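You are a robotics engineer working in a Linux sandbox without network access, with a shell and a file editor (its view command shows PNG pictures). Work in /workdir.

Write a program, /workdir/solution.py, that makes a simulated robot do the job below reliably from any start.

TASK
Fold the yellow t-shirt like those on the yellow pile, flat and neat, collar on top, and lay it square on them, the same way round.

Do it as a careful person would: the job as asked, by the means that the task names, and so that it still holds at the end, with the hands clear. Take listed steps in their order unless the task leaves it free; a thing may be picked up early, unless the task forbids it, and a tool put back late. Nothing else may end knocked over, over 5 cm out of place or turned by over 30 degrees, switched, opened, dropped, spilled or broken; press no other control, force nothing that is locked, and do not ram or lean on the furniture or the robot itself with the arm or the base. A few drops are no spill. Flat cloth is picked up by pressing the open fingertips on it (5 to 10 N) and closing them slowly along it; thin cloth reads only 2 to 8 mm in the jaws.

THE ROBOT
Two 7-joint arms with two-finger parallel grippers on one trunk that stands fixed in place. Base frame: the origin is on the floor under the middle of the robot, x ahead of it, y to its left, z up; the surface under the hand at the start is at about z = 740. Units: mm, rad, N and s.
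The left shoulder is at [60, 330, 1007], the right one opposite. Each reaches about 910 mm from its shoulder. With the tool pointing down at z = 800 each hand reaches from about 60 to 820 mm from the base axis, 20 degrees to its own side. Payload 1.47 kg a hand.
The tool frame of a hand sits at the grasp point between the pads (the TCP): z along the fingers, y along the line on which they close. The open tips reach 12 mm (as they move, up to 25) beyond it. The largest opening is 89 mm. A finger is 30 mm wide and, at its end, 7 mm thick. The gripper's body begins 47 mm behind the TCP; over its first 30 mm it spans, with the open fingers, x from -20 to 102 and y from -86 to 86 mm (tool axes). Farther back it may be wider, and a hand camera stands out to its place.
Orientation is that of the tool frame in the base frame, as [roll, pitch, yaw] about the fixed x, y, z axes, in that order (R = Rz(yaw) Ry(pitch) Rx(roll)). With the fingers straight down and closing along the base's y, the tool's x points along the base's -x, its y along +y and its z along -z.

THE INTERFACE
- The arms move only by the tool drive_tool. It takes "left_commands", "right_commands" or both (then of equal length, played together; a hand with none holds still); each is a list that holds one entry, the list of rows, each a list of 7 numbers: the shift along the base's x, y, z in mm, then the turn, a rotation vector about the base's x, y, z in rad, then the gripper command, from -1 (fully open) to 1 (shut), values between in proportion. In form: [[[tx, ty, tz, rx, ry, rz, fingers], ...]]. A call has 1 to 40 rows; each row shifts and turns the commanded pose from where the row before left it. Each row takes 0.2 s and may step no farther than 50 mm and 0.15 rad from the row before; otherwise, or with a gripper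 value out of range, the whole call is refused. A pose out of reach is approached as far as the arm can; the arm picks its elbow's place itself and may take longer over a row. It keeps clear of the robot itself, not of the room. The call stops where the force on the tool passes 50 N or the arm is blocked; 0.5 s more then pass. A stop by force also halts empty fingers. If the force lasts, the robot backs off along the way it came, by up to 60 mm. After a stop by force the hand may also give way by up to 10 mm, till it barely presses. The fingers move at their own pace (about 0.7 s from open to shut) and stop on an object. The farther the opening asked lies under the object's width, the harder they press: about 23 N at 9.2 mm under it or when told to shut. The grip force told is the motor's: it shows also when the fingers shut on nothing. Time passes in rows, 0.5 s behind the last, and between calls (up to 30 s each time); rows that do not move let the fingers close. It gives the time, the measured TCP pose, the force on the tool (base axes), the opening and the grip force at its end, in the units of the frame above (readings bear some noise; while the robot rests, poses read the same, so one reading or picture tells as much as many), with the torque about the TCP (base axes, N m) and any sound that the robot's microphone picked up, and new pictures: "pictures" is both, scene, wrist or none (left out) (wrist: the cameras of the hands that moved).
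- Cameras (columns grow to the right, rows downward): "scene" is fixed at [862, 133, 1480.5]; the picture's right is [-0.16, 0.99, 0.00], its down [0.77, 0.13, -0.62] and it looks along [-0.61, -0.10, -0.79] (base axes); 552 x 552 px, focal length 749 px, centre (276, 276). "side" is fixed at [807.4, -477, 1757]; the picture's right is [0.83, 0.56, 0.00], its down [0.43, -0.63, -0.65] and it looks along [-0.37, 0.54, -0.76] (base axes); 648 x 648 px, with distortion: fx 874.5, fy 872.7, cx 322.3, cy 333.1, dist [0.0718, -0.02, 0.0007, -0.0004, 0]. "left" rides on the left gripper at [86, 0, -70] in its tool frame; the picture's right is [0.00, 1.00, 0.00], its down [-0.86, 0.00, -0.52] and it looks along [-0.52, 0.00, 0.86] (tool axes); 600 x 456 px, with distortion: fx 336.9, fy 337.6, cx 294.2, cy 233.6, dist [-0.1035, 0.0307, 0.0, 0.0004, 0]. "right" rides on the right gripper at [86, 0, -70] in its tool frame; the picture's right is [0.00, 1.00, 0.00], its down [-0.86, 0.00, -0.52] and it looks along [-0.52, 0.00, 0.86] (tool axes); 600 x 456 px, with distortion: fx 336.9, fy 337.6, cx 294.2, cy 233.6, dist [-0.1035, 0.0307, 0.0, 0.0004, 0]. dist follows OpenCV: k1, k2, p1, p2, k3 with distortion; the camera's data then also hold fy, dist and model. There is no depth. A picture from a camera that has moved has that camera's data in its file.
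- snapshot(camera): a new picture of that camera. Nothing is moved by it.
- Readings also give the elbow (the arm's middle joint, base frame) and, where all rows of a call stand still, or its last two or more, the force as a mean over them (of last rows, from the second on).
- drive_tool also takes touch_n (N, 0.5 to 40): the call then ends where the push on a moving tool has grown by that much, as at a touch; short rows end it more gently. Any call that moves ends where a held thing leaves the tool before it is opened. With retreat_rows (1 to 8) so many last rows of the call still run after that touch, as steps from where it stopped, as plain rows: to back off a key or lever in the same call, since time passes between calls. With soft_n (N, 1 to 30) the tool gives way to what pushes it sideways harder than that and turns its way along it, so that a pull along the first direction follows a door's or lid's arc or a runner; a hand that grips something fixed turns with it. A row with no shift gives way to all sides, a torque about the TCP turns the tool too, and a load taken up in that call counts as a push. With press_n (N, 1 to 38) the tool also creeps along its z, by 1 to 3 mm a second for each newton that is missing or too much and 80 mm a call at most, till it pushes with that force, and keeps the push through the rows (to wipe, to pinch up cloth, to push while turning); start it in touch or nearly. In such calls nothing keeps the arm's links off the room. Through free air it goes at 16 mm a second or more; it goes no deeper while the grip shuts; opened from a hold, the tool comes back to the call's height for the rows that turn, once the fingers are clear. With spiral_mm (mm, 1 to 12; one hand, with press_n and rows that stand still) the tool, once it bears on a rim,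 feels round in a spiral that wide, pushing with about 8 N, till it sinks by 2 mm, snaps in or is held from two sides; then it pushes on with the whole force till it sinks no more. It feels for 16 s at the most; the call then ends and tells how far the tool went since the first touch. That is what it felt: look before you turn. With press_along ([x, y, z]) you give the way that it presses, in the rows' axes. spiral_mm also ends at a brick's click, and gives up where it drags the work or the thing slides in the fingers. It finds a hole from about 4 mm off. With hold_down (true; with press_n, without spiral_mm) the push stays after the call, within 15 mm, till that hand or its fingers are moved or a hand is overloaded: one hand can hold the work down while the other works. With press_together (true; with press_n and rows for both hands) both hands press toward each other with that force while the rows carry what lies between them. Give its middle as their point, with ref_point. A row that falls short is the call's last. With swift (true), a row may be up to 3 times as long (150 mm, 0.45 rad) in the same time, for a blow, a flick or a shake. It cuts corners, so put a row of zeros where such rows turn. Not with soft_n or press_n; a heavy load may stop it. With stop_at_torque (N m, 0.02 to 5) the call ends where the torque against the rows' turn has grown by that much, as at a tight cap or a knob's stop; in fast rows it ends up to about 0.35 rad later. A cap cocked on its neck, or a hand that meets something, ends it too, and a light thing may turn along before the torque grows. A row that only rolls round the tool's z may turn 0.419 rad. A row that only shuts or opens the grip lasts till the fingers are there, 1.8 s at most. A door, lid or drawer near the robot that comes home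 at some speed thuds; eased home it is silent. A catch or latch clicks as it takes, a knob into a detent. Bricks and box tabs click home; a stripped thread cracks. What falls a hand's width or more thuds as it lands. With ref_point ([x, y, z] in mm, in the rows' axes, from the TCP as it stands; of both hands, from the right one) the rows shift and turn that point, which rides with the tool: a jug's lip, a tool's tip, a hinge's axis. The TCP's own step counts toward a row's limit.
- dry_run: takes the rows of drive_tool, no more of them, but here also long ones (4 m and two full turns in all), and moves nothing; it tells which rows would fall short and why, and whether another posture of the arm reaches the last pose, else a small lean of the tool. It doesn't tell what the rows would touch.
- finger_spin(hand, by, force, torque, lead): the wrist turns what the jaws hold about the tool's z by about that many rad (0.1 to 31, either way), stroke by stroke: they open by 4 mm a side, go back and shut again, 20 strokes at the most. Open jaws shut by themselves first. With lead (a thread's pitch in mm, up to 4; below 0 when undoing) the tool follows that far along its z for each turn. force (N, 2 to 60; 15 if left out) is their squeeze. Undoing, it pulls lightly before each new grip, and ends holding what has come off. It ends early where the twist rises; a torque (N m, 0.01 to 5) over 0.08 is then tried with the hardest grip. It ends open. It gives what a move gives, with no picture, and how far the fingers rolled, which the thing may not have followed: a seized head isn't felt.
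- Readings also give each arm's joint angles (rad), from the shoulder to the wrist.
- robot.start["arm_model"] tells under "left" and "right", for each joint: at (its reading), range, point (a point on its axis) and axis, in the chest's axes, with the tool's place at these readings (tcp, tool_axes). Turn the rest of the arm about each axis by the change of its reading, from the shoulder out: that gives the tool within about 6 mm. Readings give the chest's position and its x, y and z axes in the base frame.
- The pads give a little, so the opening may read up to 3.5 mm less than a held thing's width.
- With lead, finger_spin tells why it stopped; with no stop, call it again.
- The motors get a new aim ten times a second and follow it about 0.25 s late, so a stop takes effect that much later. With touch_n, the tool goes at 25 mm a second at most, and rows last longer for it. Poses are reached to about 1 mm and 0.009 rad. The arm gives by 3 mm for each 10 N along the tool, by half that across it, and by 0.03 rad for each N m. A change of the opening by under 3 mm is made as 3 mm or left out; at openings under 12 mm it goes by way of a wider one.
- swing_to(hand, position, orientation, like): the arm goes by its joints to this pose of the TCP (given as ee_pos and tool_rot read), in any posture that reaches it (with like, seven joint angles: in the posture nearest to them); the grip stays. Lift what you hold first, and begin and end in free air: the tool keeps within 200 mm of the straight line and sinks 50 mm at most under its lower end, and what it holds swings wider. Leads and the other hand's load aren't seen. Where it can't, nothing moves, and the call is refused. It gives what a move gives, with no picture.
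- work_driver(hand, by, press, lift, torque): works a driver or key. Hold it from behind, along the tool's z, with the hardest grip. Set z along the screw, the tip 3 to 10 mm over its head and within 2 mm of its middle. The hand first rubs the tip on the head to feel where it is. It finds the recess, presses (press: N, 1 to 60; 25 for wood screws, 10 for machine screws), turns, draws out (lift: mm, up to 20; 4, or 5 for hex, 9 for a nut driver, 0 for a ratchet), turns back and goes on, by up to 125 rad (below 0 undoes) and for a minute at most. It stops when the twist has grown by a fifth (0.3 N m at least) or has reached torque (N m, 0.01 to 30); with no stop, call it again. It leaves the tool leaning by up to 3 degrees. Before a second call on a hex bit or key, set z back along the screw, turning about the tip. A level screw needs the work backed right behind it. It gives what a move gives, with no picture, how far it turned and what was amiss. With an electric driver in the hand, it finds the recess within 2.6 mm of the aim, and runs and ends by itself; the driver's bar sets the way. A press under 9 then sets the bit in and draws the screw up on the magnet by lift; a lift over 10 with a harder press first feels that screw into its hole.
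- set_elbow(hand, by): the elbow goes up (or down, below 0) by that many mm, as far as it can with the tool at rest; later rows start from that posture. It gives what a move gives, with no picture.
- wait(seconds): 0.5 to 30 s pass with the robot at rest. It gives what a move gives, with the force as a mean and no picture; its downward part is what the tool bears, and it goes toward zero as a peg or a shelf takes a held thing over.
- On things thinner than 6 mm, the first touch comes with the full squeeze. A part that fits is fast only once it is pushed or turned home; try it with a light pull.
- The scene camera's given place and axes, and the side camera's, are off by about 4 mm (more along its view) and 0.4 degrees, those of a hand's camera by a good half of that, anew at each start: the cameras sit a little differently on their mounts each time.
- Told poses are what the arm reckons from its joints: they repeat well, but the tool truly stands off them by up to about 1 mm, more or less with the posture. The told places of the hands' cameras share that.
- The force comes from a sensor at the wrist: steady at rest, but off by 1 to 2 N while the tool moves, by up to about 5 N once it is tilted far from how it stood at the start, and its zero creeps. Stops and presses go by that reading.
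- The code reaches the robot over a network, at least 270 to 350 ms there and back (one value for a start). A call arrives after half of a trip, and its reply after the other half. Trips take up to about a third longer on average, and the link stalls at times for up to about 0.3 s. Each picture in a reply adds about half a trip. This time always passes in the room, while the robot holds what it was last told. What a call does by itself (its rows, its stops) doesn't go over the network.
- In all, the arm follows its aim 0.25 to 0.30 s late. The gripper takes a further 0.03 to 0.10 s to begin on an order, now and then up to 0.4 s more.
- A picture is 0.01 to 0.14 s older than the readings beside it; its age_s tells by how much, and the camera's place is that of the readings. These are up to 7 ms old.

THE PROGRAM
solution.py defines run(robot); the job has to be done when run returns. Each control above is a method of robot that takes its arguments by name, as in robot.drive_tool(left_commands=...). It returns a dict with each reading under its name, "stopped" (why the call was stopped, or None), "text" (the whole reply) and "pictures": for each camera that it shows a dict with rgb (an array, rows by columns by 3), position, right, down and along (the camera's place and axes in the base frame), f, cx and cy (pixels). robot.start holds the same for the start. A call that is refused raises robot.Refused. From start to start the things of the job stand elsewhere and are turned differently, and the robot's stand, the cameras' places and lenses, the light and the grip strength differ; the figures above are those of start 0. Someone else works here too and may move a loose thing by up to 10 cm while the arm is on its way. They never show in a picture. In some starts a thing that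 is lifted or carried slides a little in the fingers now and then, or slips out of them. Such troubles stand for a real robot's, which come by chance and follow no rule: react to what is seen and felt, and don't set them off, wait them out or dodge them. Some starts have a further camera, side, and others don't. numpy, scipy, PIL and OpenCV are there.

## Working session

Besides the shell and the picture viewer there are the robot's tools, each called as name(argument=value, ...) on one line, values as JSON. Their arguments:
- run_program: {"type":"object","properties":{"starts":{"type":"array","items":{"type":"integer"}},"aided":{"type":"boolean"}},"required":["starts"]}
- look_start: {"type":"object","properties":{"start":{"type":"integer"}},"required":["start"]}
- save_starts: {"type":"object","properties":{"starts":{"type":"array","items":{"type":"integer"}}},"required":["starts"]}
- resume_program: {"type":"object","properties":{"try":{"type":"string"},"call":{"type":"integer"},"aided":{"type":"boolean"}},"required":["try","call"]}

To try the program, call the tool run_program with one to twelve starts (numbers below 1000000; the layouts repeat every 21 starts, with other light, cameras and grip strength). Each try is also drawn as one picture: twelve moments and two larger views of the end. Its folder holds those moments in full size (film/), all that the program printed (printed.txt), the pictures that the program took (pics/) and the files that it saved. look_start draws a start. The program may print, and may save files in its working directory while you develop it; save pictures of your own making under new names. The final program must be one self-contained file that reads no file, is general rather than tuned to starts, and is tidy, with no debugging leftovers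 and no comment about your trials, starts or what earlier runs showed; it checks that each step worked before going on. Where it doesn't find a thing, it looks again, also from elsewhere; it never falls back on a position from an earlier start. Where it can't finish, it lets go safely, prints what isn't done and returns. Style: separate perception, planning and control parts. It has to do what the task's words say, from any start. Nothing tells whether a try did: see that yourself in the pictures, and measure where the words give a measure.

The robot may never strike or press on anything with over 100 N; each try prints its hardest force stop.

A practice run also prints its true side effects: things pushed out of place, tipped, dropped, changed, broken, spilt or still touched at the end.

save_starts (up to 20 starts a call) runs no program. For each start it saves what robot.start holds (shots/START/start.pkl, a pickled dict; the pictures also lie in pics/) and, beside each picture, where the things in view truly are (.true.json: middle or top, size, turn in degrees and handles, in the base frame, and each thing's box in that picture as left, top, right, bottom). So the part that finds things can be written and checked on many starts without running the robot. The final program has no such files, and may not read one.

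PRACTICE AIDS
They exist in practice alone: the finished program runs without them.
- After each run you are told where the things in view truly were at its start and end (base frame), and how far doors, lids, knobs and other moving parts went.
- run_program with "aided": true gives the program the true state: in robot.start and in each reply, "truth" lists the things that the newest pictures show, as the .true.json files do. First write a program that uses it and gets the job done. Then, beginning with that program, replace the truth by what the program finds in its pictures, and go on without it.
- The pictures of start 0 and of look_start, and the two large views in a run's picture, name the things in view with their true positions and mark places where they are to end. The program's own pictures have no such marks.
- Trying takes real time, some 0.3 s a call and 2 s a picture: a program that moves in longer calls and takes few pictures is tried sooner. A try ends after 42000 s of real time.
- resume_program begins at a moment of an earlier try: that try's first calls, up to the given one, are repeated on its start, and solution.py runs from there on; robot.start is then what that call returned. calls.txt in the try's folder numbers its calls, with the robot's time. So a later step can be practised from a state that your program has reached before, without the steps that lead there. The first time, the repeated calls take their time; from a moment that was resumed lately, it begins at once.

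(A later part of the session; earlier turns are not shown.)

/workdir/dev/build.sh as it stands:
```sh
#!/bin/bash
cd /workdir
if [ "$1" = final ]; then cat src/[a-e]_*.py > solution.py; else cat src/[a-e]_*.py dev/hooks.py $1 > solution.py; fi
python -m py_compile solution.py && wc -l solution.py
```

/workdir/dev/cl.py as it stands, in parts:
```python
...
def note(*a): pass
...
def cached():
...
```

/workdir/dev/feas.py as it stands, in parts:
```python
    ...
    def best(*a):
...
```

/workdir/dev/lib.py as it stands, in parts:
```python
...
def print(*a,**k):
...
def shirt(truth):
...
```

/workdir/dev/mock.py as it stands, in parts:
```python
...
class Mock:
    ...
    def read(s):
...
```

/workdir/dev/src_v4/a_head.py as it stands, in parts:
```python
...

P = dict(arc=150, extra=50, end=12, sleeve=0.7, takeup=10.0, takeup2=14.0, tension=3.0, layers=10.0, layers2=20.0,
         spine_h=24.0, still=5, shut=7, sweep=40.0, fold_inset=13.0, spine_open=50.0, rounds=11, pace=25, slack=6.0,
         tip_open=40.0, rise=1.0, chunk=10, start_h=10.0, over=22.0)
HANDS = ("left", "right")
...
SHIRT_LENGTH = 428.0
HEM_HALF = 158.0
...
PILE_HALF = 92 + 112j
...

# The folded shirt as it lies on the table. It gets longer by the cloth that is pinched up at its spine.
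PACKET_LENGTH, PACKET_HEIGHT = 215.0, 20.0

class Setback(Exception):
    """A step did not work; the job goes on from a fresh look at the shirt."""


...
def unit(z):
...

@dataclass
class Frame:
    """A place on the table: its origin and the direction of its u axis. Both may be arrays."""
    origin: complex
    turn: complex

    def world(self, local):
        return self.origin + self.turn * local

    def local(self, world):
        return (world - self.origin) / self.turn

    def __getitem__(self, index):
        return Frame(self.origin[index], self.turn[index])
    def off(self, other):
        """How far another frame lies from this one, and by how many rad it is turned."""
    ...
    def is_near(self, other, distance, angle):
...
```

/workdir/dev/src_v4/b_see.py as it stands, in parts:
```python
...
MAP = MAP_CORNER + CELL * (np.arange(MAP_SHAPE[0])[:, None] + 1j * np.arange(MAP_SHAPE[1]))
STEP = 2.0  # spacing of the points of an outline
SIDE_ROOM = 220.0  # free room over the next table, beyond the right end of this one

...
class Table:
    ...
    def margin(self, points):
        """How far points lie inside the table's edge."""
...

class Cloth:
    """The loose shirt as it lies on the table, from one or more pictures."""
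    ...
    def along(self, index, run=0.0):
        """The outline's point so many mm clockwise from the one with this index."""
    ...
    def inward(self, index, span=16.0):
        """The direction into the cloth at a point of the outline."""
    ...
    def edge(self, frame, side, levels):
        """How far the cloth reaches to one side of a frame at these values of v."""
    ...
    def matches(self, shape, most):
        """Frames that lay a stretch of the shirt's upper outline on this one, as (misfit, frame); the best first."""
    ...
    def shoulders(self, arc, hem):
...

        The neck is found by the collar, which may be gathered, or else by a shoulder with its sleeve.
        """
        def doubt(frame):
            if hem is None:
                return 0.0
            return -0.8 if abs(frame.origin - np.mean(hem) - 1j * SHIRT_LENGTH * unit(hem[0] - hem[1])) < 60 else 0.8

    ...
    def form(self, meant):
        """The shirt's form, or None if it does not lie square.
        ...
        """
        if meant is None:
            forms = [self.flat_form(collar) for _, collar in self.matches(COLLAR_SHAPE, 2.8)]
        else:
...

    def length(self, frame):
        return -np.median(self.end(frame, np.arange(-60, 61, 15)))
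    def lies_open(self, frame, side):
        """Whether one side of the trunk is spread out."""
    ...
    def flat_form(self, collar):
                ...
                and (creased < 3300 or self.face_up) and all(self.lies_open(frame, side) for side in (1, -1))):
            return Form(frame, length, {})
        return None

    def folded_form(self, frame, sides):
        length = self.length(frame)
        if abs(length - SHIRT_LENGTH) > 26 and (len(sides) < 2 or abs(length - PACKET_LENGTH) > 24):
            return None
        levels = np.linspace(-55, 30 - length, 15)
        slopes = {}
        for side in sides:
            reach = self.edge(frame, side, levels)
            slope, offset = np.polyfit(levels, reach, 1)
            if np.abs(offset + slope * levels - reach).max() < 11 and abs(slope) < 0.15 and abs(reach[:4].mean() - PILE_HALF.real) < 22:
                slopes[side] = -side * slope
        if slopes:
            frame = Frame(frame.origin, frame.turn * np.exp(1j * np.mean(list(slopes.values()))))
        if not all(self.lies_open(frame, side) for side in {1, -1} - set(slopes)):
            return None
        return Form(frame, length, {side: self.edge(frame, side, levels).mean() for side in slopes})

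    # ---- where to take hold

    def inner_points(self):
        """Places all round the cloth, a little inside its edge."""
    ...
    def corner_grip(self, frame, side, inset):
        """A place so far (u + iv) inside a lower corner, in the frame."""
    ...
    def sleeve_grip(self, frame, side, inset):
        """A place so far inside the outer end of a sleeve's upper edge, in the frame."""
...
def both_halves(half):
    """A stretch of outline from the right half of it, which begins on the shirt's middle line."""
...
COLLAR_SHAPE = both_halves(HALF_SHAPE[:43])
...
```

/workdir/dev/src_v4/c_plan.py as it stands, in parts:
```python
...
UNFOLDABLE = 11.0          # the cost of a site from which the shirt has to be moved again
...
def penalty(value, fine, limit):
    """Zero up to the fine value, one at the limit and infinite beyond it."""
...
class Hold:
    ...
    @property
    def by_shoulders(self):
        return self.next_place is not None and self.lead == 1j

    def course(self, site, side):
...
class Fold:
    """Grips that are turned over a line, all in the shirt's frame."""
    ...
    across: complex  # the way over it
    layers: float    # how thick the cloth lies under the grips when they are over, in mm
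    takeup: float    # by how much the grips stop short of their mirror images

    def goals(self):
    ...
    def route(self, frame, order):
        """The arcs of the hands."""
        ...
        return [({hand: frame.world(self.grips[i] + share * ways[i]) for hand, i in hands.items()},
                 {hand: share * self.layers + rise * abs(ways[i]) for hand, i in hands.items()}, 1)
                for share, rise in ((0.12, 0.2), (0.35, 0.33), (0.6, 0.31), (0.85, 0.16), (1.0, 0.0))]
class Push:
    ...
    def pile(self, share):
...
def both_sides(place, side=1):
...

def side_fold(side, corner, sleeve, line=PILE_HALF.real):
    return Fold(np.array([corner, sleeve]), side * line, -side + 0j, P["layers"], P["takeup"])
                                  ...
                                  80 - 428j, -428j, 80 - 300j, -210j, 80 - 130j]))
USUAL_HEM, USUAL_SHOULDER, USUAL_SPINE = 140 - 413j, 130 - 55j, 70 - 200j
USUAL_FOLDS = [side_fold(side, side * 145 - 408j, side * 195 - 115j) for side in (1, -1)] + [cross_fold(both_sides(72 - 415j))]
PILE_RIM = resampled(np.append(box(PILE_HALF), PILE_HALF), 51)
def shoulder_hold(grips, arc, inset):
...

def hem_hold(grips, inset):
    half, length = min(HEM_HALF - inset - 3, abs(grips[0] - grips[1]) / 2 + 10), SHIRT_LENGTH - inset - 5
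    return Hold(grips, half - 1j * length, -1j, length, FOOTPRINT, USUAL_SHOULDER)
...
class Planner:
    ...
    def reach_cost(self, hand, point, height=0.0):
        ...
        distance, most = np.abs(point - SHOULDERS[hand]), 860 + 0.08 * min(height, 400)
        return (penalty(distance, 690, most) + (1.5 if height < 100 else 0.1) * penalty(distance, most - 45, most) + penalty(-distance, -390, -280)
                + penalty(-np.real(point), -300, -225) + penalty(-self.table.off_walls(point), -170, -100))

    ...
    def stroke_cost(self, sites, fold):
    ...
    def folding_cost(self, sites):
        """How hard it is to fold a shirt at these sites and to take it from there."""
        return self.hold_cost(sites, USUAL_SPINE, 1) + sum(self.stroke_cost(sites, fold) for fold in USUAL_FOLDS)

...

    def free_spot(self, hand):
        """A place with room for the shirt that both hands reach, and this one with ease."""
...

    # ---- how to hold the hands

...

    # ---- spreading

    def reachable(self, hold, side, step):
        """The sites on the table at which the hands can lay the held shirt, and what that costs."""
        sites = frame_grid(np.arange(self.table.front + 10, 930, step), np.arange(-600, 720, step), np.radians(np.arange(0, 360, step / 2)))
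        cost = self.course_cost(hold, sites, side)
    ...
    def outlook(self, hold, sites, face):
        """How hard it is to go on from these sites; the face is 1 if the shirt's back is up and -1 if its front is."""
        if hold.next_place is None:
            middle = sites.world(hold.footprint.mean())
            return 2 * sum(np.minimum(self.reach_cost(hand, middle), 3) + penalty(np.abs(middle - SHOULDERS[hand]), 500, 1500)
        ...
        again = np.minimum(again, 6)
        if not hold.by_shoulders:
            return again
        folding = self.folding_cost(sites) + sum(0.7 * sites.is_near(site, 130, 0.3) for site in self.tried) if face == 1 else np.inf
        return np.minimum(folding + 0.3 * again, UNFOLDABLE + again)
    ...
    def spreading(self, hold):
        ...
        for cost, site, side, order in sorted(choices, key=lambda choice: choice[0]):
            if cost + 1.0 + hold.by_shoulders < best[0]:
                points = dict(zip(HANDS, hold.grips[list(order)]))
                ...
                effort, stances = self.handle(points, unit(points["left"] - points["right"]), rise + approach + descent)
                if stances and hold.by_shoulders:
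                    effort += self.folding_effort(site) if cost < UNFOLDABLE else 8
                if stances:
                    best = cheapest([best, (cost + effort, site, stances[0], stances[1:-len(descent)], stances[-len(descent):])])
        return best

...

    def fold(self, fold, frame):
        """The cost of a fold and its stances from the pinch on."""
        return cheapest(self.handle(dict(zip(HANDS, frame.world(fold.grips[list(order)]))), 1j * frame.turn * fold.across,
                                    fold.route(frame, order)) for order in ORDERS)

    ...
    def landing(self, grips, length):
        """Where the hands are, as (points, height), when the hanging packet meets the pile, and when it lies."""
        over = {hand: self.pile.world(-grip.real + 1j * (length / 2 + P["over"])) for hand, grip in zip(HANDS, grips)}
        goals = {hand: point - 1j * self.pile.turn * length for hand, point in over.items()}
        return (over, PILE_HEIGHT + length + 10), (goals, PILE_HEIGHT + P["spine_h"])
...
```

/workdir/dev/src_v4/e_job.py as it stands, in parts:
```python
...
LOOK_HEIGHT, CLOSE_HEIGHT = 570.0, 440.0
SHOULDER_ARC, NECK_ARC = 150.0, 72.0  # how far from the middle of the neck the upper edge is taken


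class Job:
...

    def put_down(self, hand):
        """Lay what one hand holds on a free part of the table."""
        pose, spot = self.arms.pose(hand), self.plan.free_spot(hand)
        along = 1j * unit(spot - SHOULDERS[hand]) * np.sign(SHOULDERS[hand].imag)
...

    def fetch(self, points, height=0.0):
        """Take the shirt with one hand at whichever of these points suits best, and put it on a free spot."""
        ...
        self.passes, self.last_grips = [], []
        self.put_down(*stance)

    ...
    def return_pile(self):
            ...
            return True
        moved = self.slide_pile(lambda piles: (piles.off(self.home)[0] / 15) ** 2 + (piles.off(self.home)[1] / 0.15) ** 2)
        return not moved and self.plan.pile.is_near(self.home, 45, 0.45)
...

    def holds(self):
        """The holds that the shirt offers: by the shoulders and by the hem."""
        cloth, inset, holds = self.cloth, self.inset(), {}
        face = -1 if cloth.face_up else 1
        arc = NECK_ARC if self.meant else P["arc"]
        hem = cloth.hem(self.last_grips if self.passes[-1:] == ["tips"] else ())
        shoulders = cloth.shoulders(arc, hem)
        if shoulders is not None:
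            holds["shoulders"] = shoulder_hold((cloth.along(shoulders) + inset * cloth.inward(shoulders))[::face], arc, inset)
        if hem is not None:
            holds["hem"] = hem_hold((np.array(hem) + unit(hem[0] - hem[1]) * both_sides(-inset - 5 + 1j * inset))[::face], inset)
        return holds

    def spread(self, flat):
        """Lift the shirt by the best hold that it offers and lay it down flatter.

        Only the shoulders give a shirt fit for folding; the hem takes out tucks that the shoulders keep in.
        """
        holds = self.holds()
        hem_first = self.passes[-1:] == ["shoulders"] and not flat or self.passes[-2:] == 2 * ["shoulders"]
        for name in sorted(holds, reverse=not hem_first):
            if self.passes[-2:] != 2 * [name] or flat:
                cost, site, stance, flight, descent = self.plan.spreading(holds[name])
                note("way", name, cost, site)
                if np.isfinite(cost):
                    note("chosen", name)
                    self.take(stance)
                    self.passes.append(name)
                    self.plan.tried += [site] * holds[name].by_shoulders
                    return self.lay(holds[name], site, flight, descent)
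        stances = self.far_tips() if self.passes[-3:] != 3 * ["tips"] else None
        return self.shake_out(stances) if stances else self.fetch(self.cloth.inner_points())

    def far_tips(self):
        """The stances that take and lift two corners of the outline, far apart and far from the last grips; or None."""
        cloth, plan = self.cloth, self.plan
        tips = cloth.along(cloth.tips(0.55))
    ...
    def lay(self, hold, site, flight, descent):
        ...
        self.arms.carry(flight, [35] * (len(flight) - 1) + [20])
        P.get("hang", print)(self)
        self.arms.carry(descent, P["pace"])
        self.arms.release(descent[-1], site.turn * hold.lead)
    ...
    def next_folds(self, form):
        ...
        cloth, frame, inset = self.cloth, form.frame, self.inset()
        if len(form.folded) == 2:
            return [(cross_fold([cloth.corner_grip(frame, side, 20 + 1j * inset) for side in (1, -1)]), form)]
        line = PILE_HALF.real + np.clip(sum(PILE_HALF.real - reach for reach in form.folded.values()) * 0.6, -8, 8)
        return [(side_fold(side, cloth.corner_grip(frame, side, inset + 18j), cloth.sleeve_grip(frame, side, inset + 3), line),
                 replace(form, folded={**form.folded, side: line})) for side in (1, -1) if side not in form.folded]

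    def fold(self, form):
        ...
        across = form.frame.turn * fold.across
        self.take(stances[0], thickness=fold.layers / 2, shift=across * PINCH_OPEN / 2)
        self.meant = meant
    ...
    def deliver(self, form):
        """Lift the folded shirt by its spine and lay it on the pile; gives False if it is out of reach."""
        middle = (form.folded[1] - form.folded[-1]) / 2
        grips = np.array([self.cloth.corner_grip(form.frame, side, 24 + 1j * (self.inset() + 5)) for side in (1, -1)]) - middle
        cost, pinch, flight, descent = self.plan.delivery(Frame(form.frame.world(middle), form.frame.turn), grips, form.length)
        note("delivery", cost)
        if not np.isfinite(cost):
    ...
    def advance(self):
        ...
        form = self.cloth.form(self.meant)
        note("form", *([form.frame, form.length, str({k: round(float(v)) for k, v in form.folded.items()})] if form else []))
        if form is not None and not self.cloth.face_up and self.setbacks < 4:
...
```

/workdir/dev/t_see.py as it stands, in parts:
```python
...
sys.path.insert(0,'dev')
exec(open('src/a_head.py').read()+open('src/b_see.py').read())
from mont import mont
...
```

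View /workdir/view/a.png

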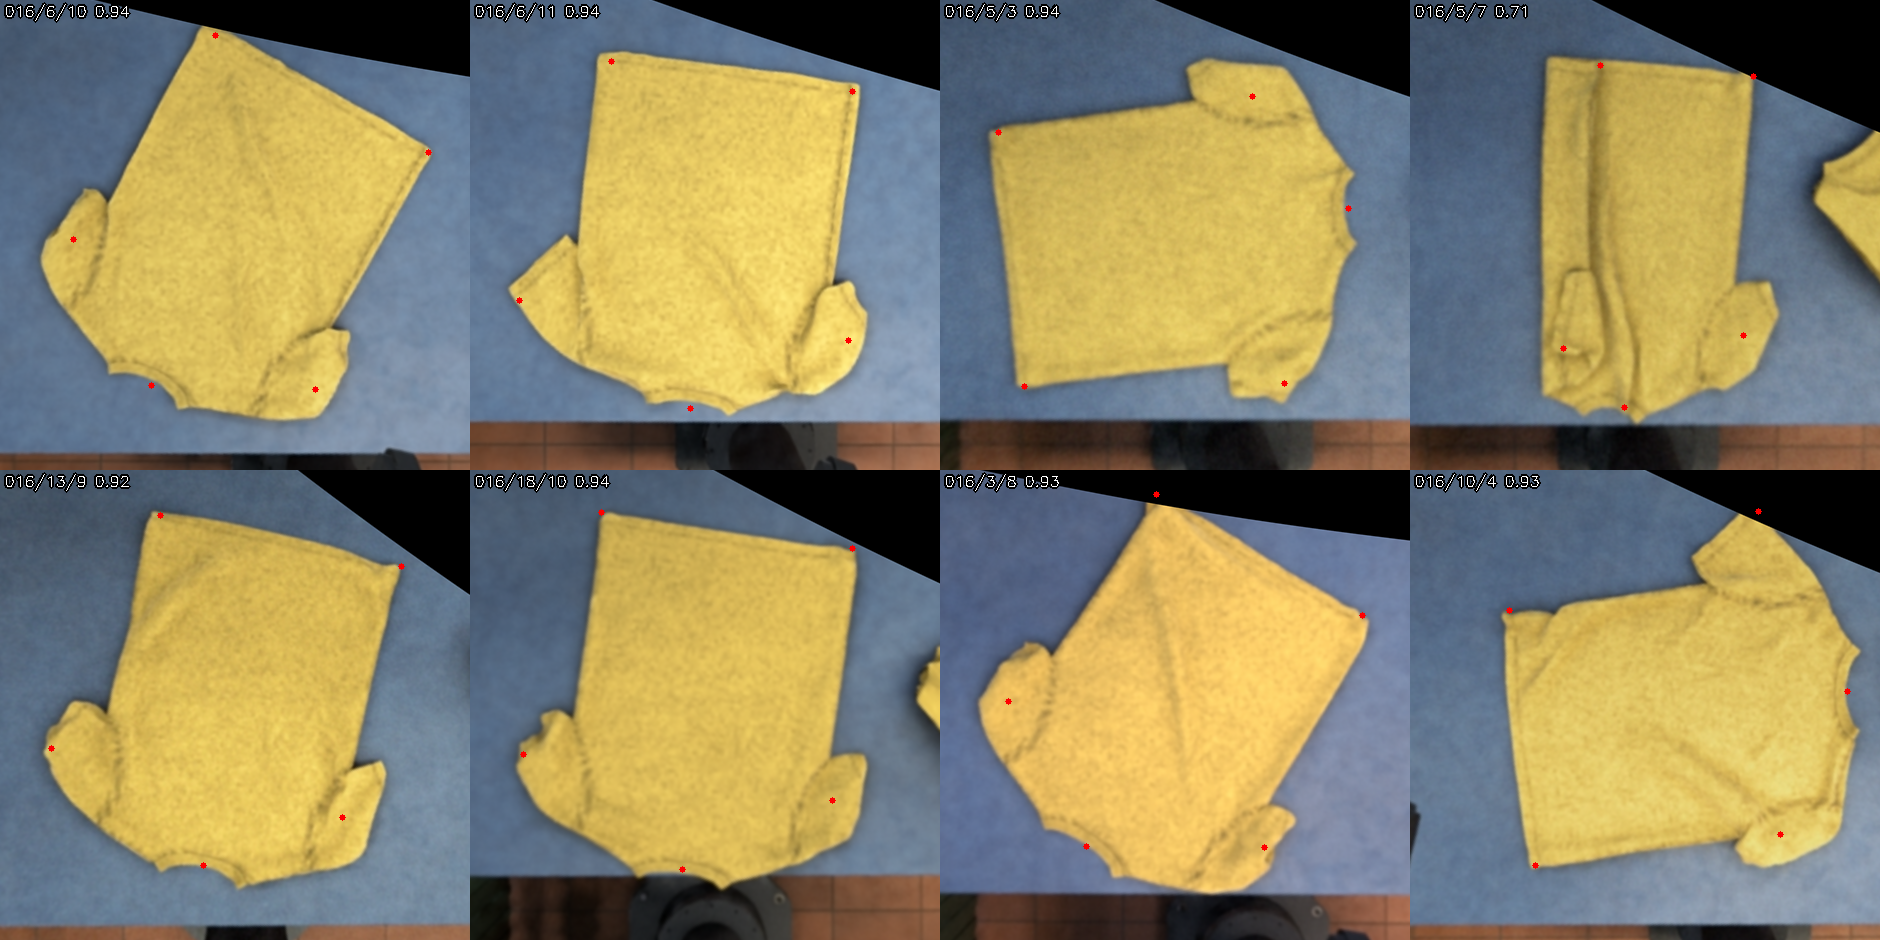

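```bash
cd /workdir && cat > /tmp/ed1.py <<'E'
import re
def sub(f,a,b,n=1):
    s=open('src/'+f).read(); assert s.count(a)>=1,(f,a); assert n==0 or s.count(a)==n,(f,a,s.count(a)); open('src/'+f,'w').write(s.replace(a,b))
def between(f,a,b,new):
    s=open('src/'+f).read(); i=s.index(a); j=s.index(b,i); open('src/'+f,'w').write(s[:i]+new+s[j:])
E
cat > /tmp/e1.py <<'E'
exec(open('/tmp/ed1.py').read())
between('a_head.py','P = dict(','HANDS =','''P = dict(arc=150, extra=50, end=12, sleeve=0.7, takeup=10.0, takeup2=14.0, tension=3.0, hem_h=16.0, sleeve_h=24.0, cross_h=30.0,
         spine_h=24.0, still=5, shut=7, sweep=40.0, fold_inset=13.0, spine_open=44.0, rounds=11, pace=25, slack=6.0,
         tip_open=40.0, rise=1.0, chunk=10, start_h=10.0, sink=24.0, cross=217.0)
''')
between('a_head.py','# The folded shirt as it lies','class Setback','''# The side folds run inward towards the hem, as narrow flaps would spring open while the folded shirt hangs.
FOLD_START, FOLD_TAPER = 91 - 20j, 0.037
# The folded shirt as it lies on the table. It gets longer by the cloth that is pinched up at its spine.
PACKET_LENGTH, PACKET_HEIGHT = 212.0, 20.0


''')
# forms
between('b_see.py','@dataclass\nclass Form','class Cloth','''@dataclass
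class Form:
    """A shirt that lies square, flat or on its way to being folded."""
    frame: Frame
    length: float
    folded: tuple  # the sides (1 or -1) that are folded in

    @property
    def doubled(self):
        return self.length < 0.75 * SHIRT_LENGTH


''')
between('b_see.py','        if meant is None:\n            forms','    def length(','''        if meant is not None:
            return self.folded_form(meant.frame, meant.folded)
        forms = [self.flat_form(collar) for _, collar in self.matches(COLLAR_SHAPE, 2.8)]
        return next((form for form in forms if form is not None), None)

''')
sub('b_see.py','return Form(frame, length, {})','return Form(frame, length, ())')
between('b_see.py','    def folded_form','    # ---- where to take hold','''    def folded_form(self, frame, sides):
        length = self.length(frame)
        if abs(length - SHIRT_LENGTH) > 26 and (len(sides) < 2 or abs(length - PACKET_LENGTH) > 18):
            return None
        levels = np.linspace(-55, 30 - length, 15)
        offs = {side: self.edge(frame, side, levels) - FOLD_START.real - FOLD_TAPER * (levels - FOLD_START.imag) for side in sides}
        note("offs", float(length), *[off[::2].round().astype(int) for off in offs.values()])
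        shown = levels > -PACKET_LENGTH
        folded = tuple(side for side, off in offs.items() if off[shown].min() > -15 and off.min() > -28 and off.max() < (15 if not shown.all() else 22))
        return Form(frame, length, folded) if all(side in folded or self.lies_open(frame, side) for side in (1, -1)) else None

    def middle_line(self, form):
        """The frame that runs midway between the sides of a folded shirt."""
        levels = np.linspace(-50, 30 - form.length, 15)
        slope, offset = np.polyfit(levels, (self.edge(form.frame, 1, levels) - self.edge(form.frame, -1, levels)) / 2, 1)
        return Frame(form.frame.world(offset), form.frame.turn * np.exp(-1j * slope))

''')
sub('b_see.py','''        The neck is found by the collar, which may be gathered, or else by a shoulder with its sleeve.
        """
''','''        The neck is found by the collar, which may be gathered, or else by a shoulder with its sleeve.
        """
        if self.area < HEAP_AREA:
            return None

''')
sub('b_see.py','SIDE_ROOM = 220.0','HEAP_AREA = 70000.0  # an outline round less cloth than this tells nothing of its parts\nSIDE_ROOM = 220.0')
# planning
sub('c_plan.py','''    def by_shoulders(self):
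        return self.next_place is not None and self.lead == 1j
''','''    def known(self):
        return self.next_place is not None
''')
sub('c_plan.py','''    layers: float    # how thick the cloth lies under the grips when they are over, in mm
    takeup: float    # by how much the grips stop short of their mirror images
''','''    layers: tuple    # how thick the cloth lies under each grip when it is over, in mm
    takeup: float    # by how much the grips stop short of their mirror images
    askew: float     # by how many rad the jaws may be turned off the line
''')
sub('c_plan.py','share * self.layers +','share * self.layers[i] +')
between('c_plan.py','def side_fold','USUAL_HEM,','''def side_fold(side, corner, sleeve):
    return Fold(np.array([corner, sleeve]), both_sides(FOLD_START, side)[0], -side * np.exp(-1j * side * FOLD_TAPER),
                (P["hem_h"], P["sleeve_h"]), P["takeup"], 0.55)


def cross_fold(corners):
    return Fold(np.array(corners), -1j * P["cross"], 1j, (P["cross_h"], P["cross_h"]), P["takeup2"], 1.1)


# The collar is left out of the footprint, as it may stand out over the table's edge.
FOOTPRINT = both_halves(np.array([-28j, 80 - 28j, 140 - 45j, 185 - 75j, 215 - 120j, 205 - 195j, 162 - 260j, 160 - 340j, 158 - 426j,
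                                  80 - 428j, -428j, 80 - 300j, -210j, 80 - 130j]))
''')
sub('c_plan.py','130 - 55j, 70 - 200j','130 - 55j, 62 - 198j')
sub('c_plan.py','both_sides(72 - 415j)','both_sides(62 - 415j)')
sub('c_plan.py','''def hem_hold(grips, inset):
    half, length = min(HEM_HALF - inset - 3, abs(grips[0] - grips[1]) / 2 + 10), SHIRT_LENGTH - inset - 5''','''def hem_hold(grips, inset, slack):
    half, length = min(HEM_HALF - inset - 3, (abs(grips[0] - grips[1]) + slack) / 2), SHIRT_LENGTH - inset - 5''')
sub('c_plan.py','''penalty(distance, most - 45, most) + penalty(-distance, -390, -280)
                + penalty(-np.real(point), -300, -225) +''','''penalty(distance, most - 45, most)
                + penalty(-np.hypot(distance, 0.7 * height), -390, -280) + penalty(-np.real(point) - 0.1 * height, -300, -225) +''')
sub('c_plan.py','''        return self.hold_cost(sites, USUAL_SPINE, 1) + sum(self.stroke_cost(sites, fold) for fold in USUAL_FOLDS)''',
'''        askew = 2 * penalty(np.abs(np.angle(sites.turn / 1j)), 0.1, 0.9)
        return askew + self.hold_cost(sites, USUAL_SPINE, 1) + sum(self.stroke_cost(sites, fold) for fold in USUAL_FOLDS)''')
sub('c_plan.py','np.arange(self.table.front + 10, 930, step)','np.arange(self.table.front - 20, 930, step)')
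sub('c_plan.py','        if hold.next_place is None:\n','        if not hold.known:\n')
sub('c_plan.py','''        if not hold.by_shoulders:
            return again
''','')
sub('c_plan.py','cost + 1.0 + hold.by_shoulders < best[0]','cost + 2.0 < best[0]')
sub('c_plan.py','''                if stances and hold.by_shoulders:
                    effort += self.folding_effort(site) if cost < UNFOLDABLE else 8
                if stances:
''','''                if stances:
                    effort += self.folding_effort(site) if cost < UNFOLDABLE else 8
''')
sub('c_plan.py','fold.route(frame, order)) for','fold.route(frame, order), askew=fold.askew) for')
sub('c_plan.py','''        over = {hand: self.pile.world(-grip.real + 1j * (length / 2 + P["over"])) for hand, grip in zip(HANDS, grips)}
''','''        over = {hand: self.pile.world(-grip.real + 1j * (PILE_HALF.imag + P["sink"] + (grip - np.mean(grips)).imag))
                for hand, grip in zip(HANDS, grips)}
''')
between('c_plan.py','    def free_spot','    # ---- how to hold the hands','''    def free_spot(self, hand, avoid=None):
        """A place with room for the shirt that both hands reach, and this one with ease; clear of the pile's way to a frame."""
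        spots = MAP[::10, ::10].ravel()
        room = np.minimum(self.table.margin(spots), self.off_pile(spots))
        shared = sum(np.minimum(self.reach_cost(either, spots), 2) for either in HANDS)
        if avoid is not None:
            room, shared = np.minimum(room, Planner(self.table, avoid).off_pile(spots)), 0
        return spots[np.argmin(self.reach_cost(hand, spots) + shared + 3 * penalty(-room, -240, 0))]

''')
# job
sub('e_job.py','SHOULDER_ARC, NECK_ARC = 150.0, 72.0  # how far from the middle of the neck the upper edge is taken\n','')
sub('e_job.py','''    def put_down(self, hand):''','''    def put_down(self, hand, avoid=None):''')
sub('e_job.py','self.plan.free_spot(hand)','self.plan.free_spot(hand, avoid)')
sub('e_job.py','def fetch(self, points, height=0.0):','def fetch(self, points, height=0.0, avoid=None):')
sub('e_job.py','self.put_down(*stance)','self.put_down(*stance, avoid)')
between('e_job.py','        moved = self.slide_pile(lambda','    # ---- spreading','''        if self.slide_pile(lambda piles: (piles.off(self.home)[0] / 15) ** 2 + (piles.off(self.home)[1] / 0.15) ** 2):
            return False
        near = self.plan.pile.is_near(self.home, 45, 0.45)
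        if not near and not self.top and self.cloth.found:
            self.fetch(self.cloth.inner_points(), avoid=self.home)
        return near

''')
between('e_job.py','    def holds(self):','    def far_tips','''    def holds(self):
        """The holds that the shirt offers, by the hem first and then by the shoulders."""
        cloth, inset, holds = self.cloth, self.inset(), {}
        if self.meant:
            corners = np.array([cloth.corner_grip(self.meant.frame, side, inset + 5 + 1j * inset) for side in (1, -1)])
            return {"hem": hem_hold(self.meant.frame.world(corners), inset, 0.0)} if abs(corners[0] - corners[1]) > 100 else {}
        face = -1 if cloth.face_up else 1
        hem = cloth.hem(self.last_grips if self.passes[-1:] == ["tips"] else ())
        if hem is not None:
            corners = np.array(hem) + unit(hem[0] - hem[1]) * both_sides(-inset - 5 + 1j * inset)
            holds["hem"] = hem_hold(corners[::face], inset, 20.0)
        shoulders = cloth.shoulders(P["arc"], hem)
        if shoulders is not None:
            holds["shoulders"] = shoulder_hold((cloth.along(shoulders) + inset * cloth.inward(shoulders))[::face], P["arc"], inset)
        return holds

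    def spread(self, flat):
        """Lift the shirt by the best hold that it offers and lay it down flatter.

        Hem and shoulders take turns, as each takes out the tucks that the other keeps in.
        """
        holds = self.holds()
        for name in sorted(holds, key=lambda name: self.passes[-1:] == [name]):
            if self.passes[-2:] != 2 * [name] or flat:
                cost, site, stance, flight, descent = self.plan.spreading(holds[name])
                note("way", name, cost, site)
                if np.isfinite(cost):
                    note("chosen", name)
                    self.take(stance)
                    self.passes.append(name)
                    self.plan.tried.append(site)
                    return self.lay(holds[name], site, flight, descent)
        stances = self.far_tips() if self.passes[-3:] != 3 * ["tips"] else None
        return self.shake_out(stances) if stances else self.fetch(self.cloth.inner_points())

''')
between('e_job.py','        if len(form.folded) == 2:\n            return [(cross','    def fold(self','''        if len(form.folded) == 2:
            return [(cross_fold([cloth.corner_grip(frame, side, inset + 4 + 1j * inset) for side in (1, -1)]), form)]
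        return [(side_fold(side, cloth.corner_grip(frame, side, inset + 18j), cloth.sleeve_grip(frame, side, inset + 3)),
                 replace(form, folded=form.folded + (side,))) for side in (1, -1) if side not in form.folded]

''')
sub('e_job.py','thickness=fold.layers / 2,','thickness=5.0 + 2.5 * len(form.folded) * (len(form.folded) - 1),')
between('e_job.py','        middle = (form.folded[1]','        note("delivery"','''        frame = self.cloth.middle_line(form)
        grips = np.array([self.cloth.corner_grip(frame, side, 22 + 1j * (self.inset() + 2)) for side in (1, -1)])
        cost, pinch, flight, descent = self.plan.delivery(frame, grips, form.length)
''')
sub('e_job.py','''*([form.frame, form.length, str({k: round(float(v)) for k, v in form.folded.items()})] if form else [])''','''*([form.frame, form.length, str(list(form.folded) or {})] if form else [])''')
sub('e_job.py','''        P.get("hang", print)(self)\n''','')
E
python /tmp/e1.py && python - <<'E'
exec(open('/workdir/dev/cl.py').read())
C=cached()
a=sorted((round(c.area/1000),n,t['lies_open'] if t else 0) for n,(c,t,f) in C.items() if n.startswith('016') and c.area<100000)
print(a[::3])
E
cat dev/mock.py | head -120; cat dev/msum.sh
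```

```text
[(30, '016/9/1', 0.2), (35, '016/14/1', 0.24), (35, '016/6/1', 0.24), (36, '016/9/5', 0.24), (39, '016/17/9', 0.25), (42, '016/19/3', 0.24), (43, '016/17/10', 0.29), (47, '016/19/1', 0.31), (53, '016/10/7', 0.54), (58, '016/14/6', 0.51), (62, '016/9/3', 0.41), (64, '016/19/8', 0.66), (65, '016/14/14', 0.59), (65, '016/5/9', 0.44), (68, '016/14/11', 0.67), (71, '016/6/6', 0.56), (74, '016/13/11', 0.5), (78, '016/7/10', 0.52), (85, '016/19/12', 0.93), (85, '016/19/16', 0.93), (92, '016/19/7', 0.91), (99, '016/18/11', 0.64)]
"""Kinematic stand-in for the robot: catches coding errors and tries the planner. The cloth is a picture that a script replaces."""
import sys,pickle,os,numpy as np,cv2
from scipy.spatial.transform import Rotation as Rot
LAY={0:(370,549,94,739,-244,-61,-626),1:(270,412,-12,474,-332,-69,-760),2:(270,519,5,520,-234,-65,-636),3:(420,612,36,668,-254,-64,-686),4:(416,685,267,666,-83,-121,-376),5:(320,529,17,649,-370,-73,-690),6:(318,506,222,587,-122,-121,-432),7:(270,425,92,571,-250,-73,-640),8:(315,528,194,523,-263,-105,-540),9:(370,514,199,553,-150,-75,-400),10:(268,499,291,518,-25,-88,-378),11:(275,523,223,532,-122,-69,-420),12:(366,516,330,594,60,-78,-378),13:(220,393,39,519,-392,-64,-674),14:(270,454,303,582,-54,-115,-380),15:(220,413,165,578,-73,-56,-474),16:(215,391,120,521,-201,-95,-600),17:(222,389,-152,585,-488,-118,-882),18:(416,619,-165,660,-584,-120,-878),19:(422,660,253,668,37,-114,-378)}
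class Refused(Exception): pass
class Mock:
    Refused=Refused
    def __init__(s,k,g):
        s.g=g;s.L=LAY[k];s.start=pickle.load(open(f'/workdir/shots/{k}/start.pkl','rb'));s.start.pop('truth',None)
        s.p={h:np.array(s.start[h+'_ee_pos']) for h in('left','right')};s.R={h:Rot.from_euler('xyz',s.start[h+'_tool_rot']) for h in s.p};s.w={h:88.7 for h in s.p};s.t=0
        s.pile=g['Frame'](s.L[3]+1j*s.L[4],np.exp(1j*np.radians(s.L[5])))
        s.poly=s.L[1]+1j*s.L[2]+np.exp(-1j*.9)*np.array([141,100*np.exp(.5j),75j,138*np.exp(2.63j),85*np.exp(3.3j),112*np.exp(-2.8j),112*np.exp(-2.6j),108*np.exp(-2.3j),106*np.exp(-1.4j),90*np.exp(-1j),113*np.exp(-.62j),100*np.exp(-.4j),140*np.exp(-.15j)])
        s.bow=None;s.packet=None
    def read(s):
        r={'t':s.t,'stopped':None,'text':''}
        for h in s.p:
            z=s.p[h][2]+24.4*s.R[h].as_matrix()[2,2]-13*abs(s.R[h].as_matrix()[2,0])
            r.update({h+'_ee_pos':s.p[h].round(1).tolist(),h+'_tool_rot':s.R[h].as_euler('xyz').tolist(),h+'_force':[0,0,max(0,742-z)*3],h+'_gripper_width':max(round(s.w[h],1),3.),h+'_finger_force':0,h+'_joint angles':[0]*7,h+'_elbow':[60,330 if h=='left' else -330,1300]})
        return r
    def swing_to(s,hand,position,orientation,like=None): s.p[hand]=np.array(position);s.R[hand]=Rot.from_euler('xyz',orientation);s.t+=3;return s.read()
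    def wait(s,seconds): s.t+=seconds;return s.read()
    def drive_tool(s,**k):
        n=set()
        if k.get('touch_n')==2.4:
            m=(s.p['left']+s.p['right'])/2;s.p['left']=m+[0,202,0];s.p['right']=m-[0,202,0];return dict(s.read(),stopped='touch')
        for h in s.p:
            for r in k.get(h+'_commands',[[]])[0]:
                assert np.linalg.norm(r[:3])<=50 and np.linalg.norm(r[3:6])<=.15 and abs(r[6])<=1,r
                s.p[h]=s.p[h]+r[:3];s.R[h]=Rot.from_rotvec(r[3:6])*s.R[h];s.w[h]=(1-r[6])*44.5
            if h+'_commands' in k: n.add(len(k[h+'_commands'][0]))
        assert len(n)==1 and 1<=max(n)<=40
        s.t+=.2*max(n)+.8;return s.read()
    def snapshot(s,camera):
        if camera=='scene': return {'pictures':{camera:{}}}
        R=s.R[camera].as_matrix();pic=dict(position=s.p[camera]+R@[86,0,-70],right=R@[0,1,0],down=R@[-.856,0,-.517],along=R@[-.517,0,.856],f=337.,cx=300.,cy=228.)
        def px(z,h):
            d=np.stack([z.real,z.imag,0*z.real+740+h],-1)-pic['position'];zz=np.maximum(d@pic['along'],20)
            return np.stack([d@pic['right']/zz*337+300,d@pic['down']/zz*337+228],-1).round().astype(np.int32)
        im=np.zeros((456,600,3),np.uint8);u,v=np.meshgrid((np.arange(600)-300)/337,(np.arange(456)-228)/337)
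        r=u[...,None]*pic['right']+v[...,None]*pic['down']+pic['along'];P=pic['position']+r*((740-pic['position'][2])/np.minimum(r[...,2:],-1e-3))
        im[:]=(200,120,80);im[(P[...,0]>s.L[0])&(P[...,0]<s.L[0]+860)&(P[...,1]>s.L[6])&(P[...,1]<s.L[6]+1380)]=(100,130,170)
        Y=(220,185,80);bow=np.array([0+3j,34+24j,34-24j,-3j,-34-24j,-34+24j])*.88+0j
        def folded(F,h):
            cv2.fillPoly(im,[px(F.world(s.g['box'](89+108j)),h)],Y);cv2.fillPoly(im,[px(F.world(bow-5-11j),h)],(220,100,70));cv2.fillPoly(im,[px(F.world(s.g['box'](45+5j)-65j),h)],(150,140,90))
        cv2.fillPoly(im,[px(s.pile.world(s.g['box'](89+108j)),0)],Y);folded(s.pile,41)
        if s.packet is not None: folded(s.packet,60)
        elif s.poly is not None: cv2.fillPoly(im,[px(s.poly,4)],Y)
        if s.bow is not None: cv2.fillPoly(im,[px(s.bow.world(bow-117j),4)],(220,100,70))
        pic['rgb']=im;return {'pictures':{camera:pic},'stopped':None,'text':''}
if __name__=='__main__':
    src=open('/workdir/solution.py').read();script=open('/workdir/dev/mock_script.py').read()
    for k in map(int,sys.argv[1:]):
        os.makedirs(f'/tmp/mock/{k}',exist_ok=True);os.chdir(f'/tmp/mock/{k}');os.system('rm -f *')
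        g={'__name__':'__main__'};exec(compile(src,'solution.py','exec'),g);m=Mock(k,g);g['M']=m;exec(script,g);import time;t0=time.time();g['run'](m);print(k,'cpu',round(time.time()-t0),'t',round(m.t),open('log.txt').read().count('!!'),'setbacks')
for k in ${@:-$(seq 0 19)}; do echo -n "$k: "; grep -E "way |tips |folds|delivery|!!|Error|> fetch|top |push |wish|home " /tmp/mock/$k/log.txt | sed -E 's/^ +//; s/way //; s/shoulders/sh/; s/delivery /d/; s/folds /f/; s/([0-9]\.[0-9])[0-9]+/\1/g; s/F\[\(([-0-9]+),([-0-9]+)\) ([-0-9]+)\]/\1,\2@\3/g; s/wish [0-9]+ ([0-9.]+) \1$/./; s/^top.*/top/' | tr '\n' ';' | cut -c1-560; echo; done
```

```bash
cd /workdir && cat dev/mock_script.py dev/v0.py
```

```text
_lay=Job.lay;_F=[None];SHIRT_SHAPE=both_halves(HALF_SHAPE)
_spreading=Planner.spreading
def lay(self,hold,site,flight,descent):
    h=self.arms.stance();_lay(self,hold,site,flight,descent)
    s=np.sign(site.local(descent[-1]['left'].point).real)
    if hold.grips is None:
        sh=both_halves(np.array([-60j,150-60j,190-140j,160-170j,158-426j,-429j]))+40j
        M.poly=site.world(sh);M.bow=site if s<0 else None;M.flat=False
    else:
        face=s*(1 if abs(M.taken['left'].point-hold.grips[0])<1 else -1)
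        drooped=both_halves(np.append(HALF_SHAPE[:95:2],[200-110j,195-190j,160-200j,158-426j,-429j]))
        M.poly=site.world(drooped);_F[0]=site;M.bow=site if face<0 else None;M.flat=hold.lead==1j
Job.lay=lay
_take=Job.take
def take(self,stance,*a,**k): M.taken=stance;return _take(self,stance,*a,**k)
Job.take=take
_form=Cloth.form
Cloth.form=lambda s,m:_form(s,m) if getattr(M,'flat',False) else None
_fold=Job.fold
def fold(self,form):
    _rel=Arms.release;got=[]
    Arms.release=lambda s,st,away=0j:(got.append(away),_rel(s,st,away))
    r=_fold(self,form);Arms.release=_rel
    if r:
        a=got[0]/_F[0].turn;l=_F[0].local(M.poly)
        l=resampled(np.append(l,l[0]),5)
        if abs(a.imag)>.5: l=l.real+1j*np.maximum(l.imag,-215)
        elif a.real>0: l=np.maximum(l.real,-92)+1j*l.imag
        else: l=np.minimum(l.real,92)+1j*l.imag
        M.poly=_F[0].world(l)
    return r
Job.fold=fold
_del=Job.deliver
def deliver(self,form):
    r=_del(self,form)
    if r: M.packet=M.pile;M.poly=None
    return r
Job.deliver=deliver
_slide=Job.slide_pile
def slide_pile(self,wish):
    r=_slide(self,wish)
    if r:
        M.pile=Frame(complex(self.plan.pile.origin)+6-5j,complex(self.plan.pile.turn)*np.exp(.04j))
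        if M.packet is not None: M.packet=M.pile
    return r
Job.slide_pile=slide_pile
def variant(robot): P.update(rounds=12,hang=lambda j:0)
```

```bash
cd /workdir && python - <<'E'
s=open('dev/mock_script.py').read()
s=s.replace("M.flat=hold.lead==1j","M.flat=getattr(M,'n',0)>0;M.n=1").replace("np.maximum(l.imag,-215)","np.maximum(l.imag,-212)").replace("np.maximum(l.real,-92)","np.maximum(l.real,-92-.037*l.imag)").replace("np.minimum(l.real,92)","np.minimum(l.real,92+.037*l.imag)")
open('dev/mock_script.py','w').write(s)
E
bash dev/build.sh dev/v0.py; (python dev/mock.py 0 1 2 3 4 5 6 7 8 9 > /tmp/m1 2>&1 & python dev/mock.py 10 11 12 13 14 15 16 17 18 19 > /tmp/m2 2>&1; wait); cat /tmp/m1 /tmp/m2 | grep -v Done | tr '\n' ';'; echo; bash dev/msum.sh
```

```text
1712 solution.py
0 cpu 9 t 299 0 setbacks;1 cpu 8 t 232 0 setbacks;2 cpu 8 t 230 0 setbacks;3 cpu 15 t 336 0 setbacks;4 cpu 12 t 279 0 setbacks;5 cpu 8 t 276 0 setbacks;6 cpu 8 t 280 0 setbacks;7 cpu 8 t 231 0 setbacks;8 cpu 8 t 231 0 setbacks;9 cpu 9 t 229 0 setbacks;10 cpu 8 t 277 0 setbacks;11 cpu 8 t 276 0 setbacks;12 cpu 8 t 279 0 setbacks;13 cpu 7 t 236 0 setbacks;14 cpu 8 t 282 0 setbacks;15 cpu 8 t 278 0 setbacks;16 cpu 8 t 228 0 setbacks;17 cpu 8 t 312 0 setbacks;18 cpu 16 t 394 0 setbacks;Not done: the shirt does not lie folded on the pile.;Not done: the pile does not stand where it stood.;19 cpu 16 t 510 0 setbacks;
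0: wish 61 8.6 7.4;push right 739,-244@-61 729,-226@-61;.;tips 1.1 785,150@-83 189.0;.;hem 4.5 365,120@90;.;sh 6.0 365,120@90;f[0.4 0.3];f[0.4];f[1.9];wish 124 4.7 3.5;push right 736,-231@-59 643,-68@-53;.;d1.2;top;home 649,-74@-51 739,-244@-61;wish 282 165.9 1.3;push right 649,-74@-51 739,-244@-61;home 745,-249@-60 739,-244@-61;

1: .;tips 0.2 730,30@-98 192.9;.;hem 2.5 325,75@82;.;sh 3.2 295,0@105;f[0.0 0.3];f[0.0];f[1.2];.;d1.3;top;

2: .;tips 0.6 730,150@-90 191.3;.;hem 3.8 325,150@82;.;sh 4.2 310,135@82;f[0.3 0.1];f[0.1];f[0.9];.;d1.2;top;

3: .;tips 1.7 805,120@-90 185.8;.;hem inf None;> fetch arr(11,);.;hem inf None;tips 1.4 805,135@-90 190.8;.;hem 8.6 400,135@82;.;sh 9.9 400,135@82;f[1.0 0.4];f[0.5];f[2.4];wish 467 2.4 2.1;push right 668,-255@-64 590,-137@-56;.;d1.2;top;home 596,-142@-55 668,-255@-64;wish 413 80.6 1.2;push right 596,-142@-55 668,-255@-64;home 674,-259@-64 668,-255@-64;

4: wish 123 23.3 9.5;push left 666,-84@-121 602,-231@-95;.;tips 1.4 816,120@-90 187.6;.;hem 7.6 396,150@82;.;sh 9.7 396,150@82;f[1.0 0.5];f[0.4];f[2.4];.;d1.0;top;home 608,-237@-92 666,-84@-121;wish 87 129.8 1.7;push right 608,-237@-92 666,-84@-121;home 672,-89@-119 666,-84@-121;

5: wish 329 6.9 4.3;push right 649,-370@-74 602,-280@-57;.;tips 0.2 750,105@-98 184.8;.;hem 2.9 330,75@90;.;sh 4.1 330,75@90;f[0.2 0.2];f[0.2];f[1.2];.;d1.2;top;home 608,-285@-54 649,-370@-74;wish 646 45.2 1.3;push right 608,-285@-54 649,-370@-74;home 655,-375@-71 649,-370@-74;

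6: wish 297 5.3 4.8;push right 587,-122@-121 528,-296@-87;.;tips 0.1 733,75@-90 187.3;.;hem 3.0 328,60@90;.;sh 3.8 328,90@82;f[0.3 0.0];f[0.0];f[1.2];.;d1.2;top;home 534,-301@-84 587,-122@-121;wish 354 173.8 1.7;push right 534,-301@-84 587,-122@-121;home 593,-126@-117 587,-122@-121;

7: .;tips 0.1 730,120@-98 188.3;.;hem 3.0 310,75@98;.;sh 4.5 310,120@82;f[0.3 0.0];f[0.0];f[1.0];.;d1.2;top;

8: .;tips 0.1 746,75@-98 189.0;.;hem 3.1 326,135@90;.;sh 5.0 341,150@82;f[0.5 0.1];f[0.1];f[1.3];.;d0.9;top;

9: .;tips 1.5 770,210@-90 187.3;.;hem 6.7 350,180@90;.;sh 8.3 350,180@90;f[0.5 0.1];f[0.1];f[2.3];.;d1.0;top;

10: wish 477 22.0 4.4;push right 518,-26@-87 568,-223@-61;.;tips 0.2 713,150@-98 188.6;.;hem 3.6 323,120@90;.;sh 4.5 323,120@90;f[0.2 0.1];f[0.1];f[1.1];.;d1.3;top;home 574,-228@-60 518,-26@-87;wish 587 206.5 1.4;push right 574,-228@-60 518,-26@-87;home 524,-30@-84 518,-26@-87;

11: .;tips 0.9 691,240@-98 188.3;wish 319 22.0 4.1;push right 532,-121@-69 564,-259@-77;.;hem 3.3 316,90@90;.;sh 4.0 316,105@82;f[0.3 0.0];f[0.0];f[1.1];.;d1.2;top;home 570,-264@-76 532,-121@-69;wish 465 97.5 1.2;push right 570,-264@-76 532,-121@-69;home 538,-126@-66 532,-121@-69;

12: wish 556 22.2 7.0;push left 594,60@-77 636,-218@-77;.;tips 0.6 766,150@-90 189.3;.;hem 4.6 361,120@90;.;sh 5.8 361,120@90;f[0.4 0.3];f[0.3];f[1.9];.;d1.2;top;home 642,-222@-76 594,60@-77;wish 440 363.4 1.4;push right 642,-222@-76 594,60@-77;home 600,56@-75 594,60@-77;

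13: .;tips 0.0 710,15@-83 193.2;.;hem 2.5 305,0@90;.;sh 3.0 305,90@68;f[0.6 0.0];f[0.0];f[1.5];.;d1.5;top;

14: wish 713 22.2 4.8;push right 582,-54@-115 525,-270@-89;.;tips 0.1 730,75@-98 188.7;.;hem 2.8 325,105@82;.;sh 3.7 325,105@82;f[0.4 0.0];f[0.0];f[1.1];.;d1.1;top;home 531,-275@-86 582,-54@-115;wish 415 239.0 1.7;push right 531,-275@-86 582,-54@-115;home 588,-59@-112 582,-54@-115;

15: wish 634 22.0 5.5;push right 578,-73@-56 663,-233@-56;.;tips 0.4 695,195@-98 189.7;.;hem 3.6 305,60@98;.;sh 4.4 290,-60@120;f[0.0 0.2];f[0.0];f[1.6];.;d1.3;top;home 669,-238@-54 578,-73@-56;wish 650 158.1 1.3;push right 669,-238@-54 578,-73@-56;home 584,-78@-54 578,-73@-56;

16: .;tips 0.2 706,150@-98 188.0;.;hem 4.8 331,165@90;.;sh 5.3 331,180@82;f[0.6 0.1];f[0.1];f[1.2];.;d0.9;top;

17: wish 1178 6.6 4.7;push right 585,-488@-117 568,-345@-57;.;tips 0.2 742,60@-90 194.1;.;hem 2.3 307,15@90;.;sh 2.9 292,-60@112;f[0.0 0.3];f[0.0];f[1.4];.;d1.4;top;home 574,-350@-54 585,-488@-117;wish 369 137.9 1.8;push right 574,-350@-54 585,-488@-117;home 591,-493@-114 585,-488@-117;

18: .;tips 1.0 801,0@-90 190.8;wish 450 9.6 7.7;push right 660,-584@-119 617,-331@-50;.;hem inf None;> fetch arr(11,);.;hem inf None;tips 0.9 816,45@-90 188.9;.;hem 6.4 396,45@90;.;sh 8.0 396,45@90;f[0.6 0.7];f[0.6];f[2.2];.;d1.0;top;home 623,-336@-47 660,-584@-119;wish 234 349.7 1.6;push right 623,-336@-47 660,-584@-119;home 666,-589@-115 660,-584@-119;

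19: wish 322 22.7 10.9;push left 668,37@-114 584,-254@-88;.;tips 1.3 807,105@-90 189.1;.;hem inf None;> fetch arr(11,);.;hem inf None;tips 1.3 807,105@-90 190.8;.;hem inf None;> fetch arr(10,);.;hem inf None;tips 1.3 807,105@-90 190.8;.;hem inf None;> fetch arr(10,);.;hem inf None;tips 1.3 807,105@-90 190.8;.;hem inf None;> fetch arr(10,);.;hem inf None;tips 1.3 807,120@-90 190.8;.;hem inf None;> fetch arr(11,);.;hem inf None;tips 1.3 807,120@-90 190.8;home 590,-259@-86 668,37@-114;wish 29 426.5 186.7;push right 590,-259@-86 606,-154@-96;home 612,-160@-94 66
```

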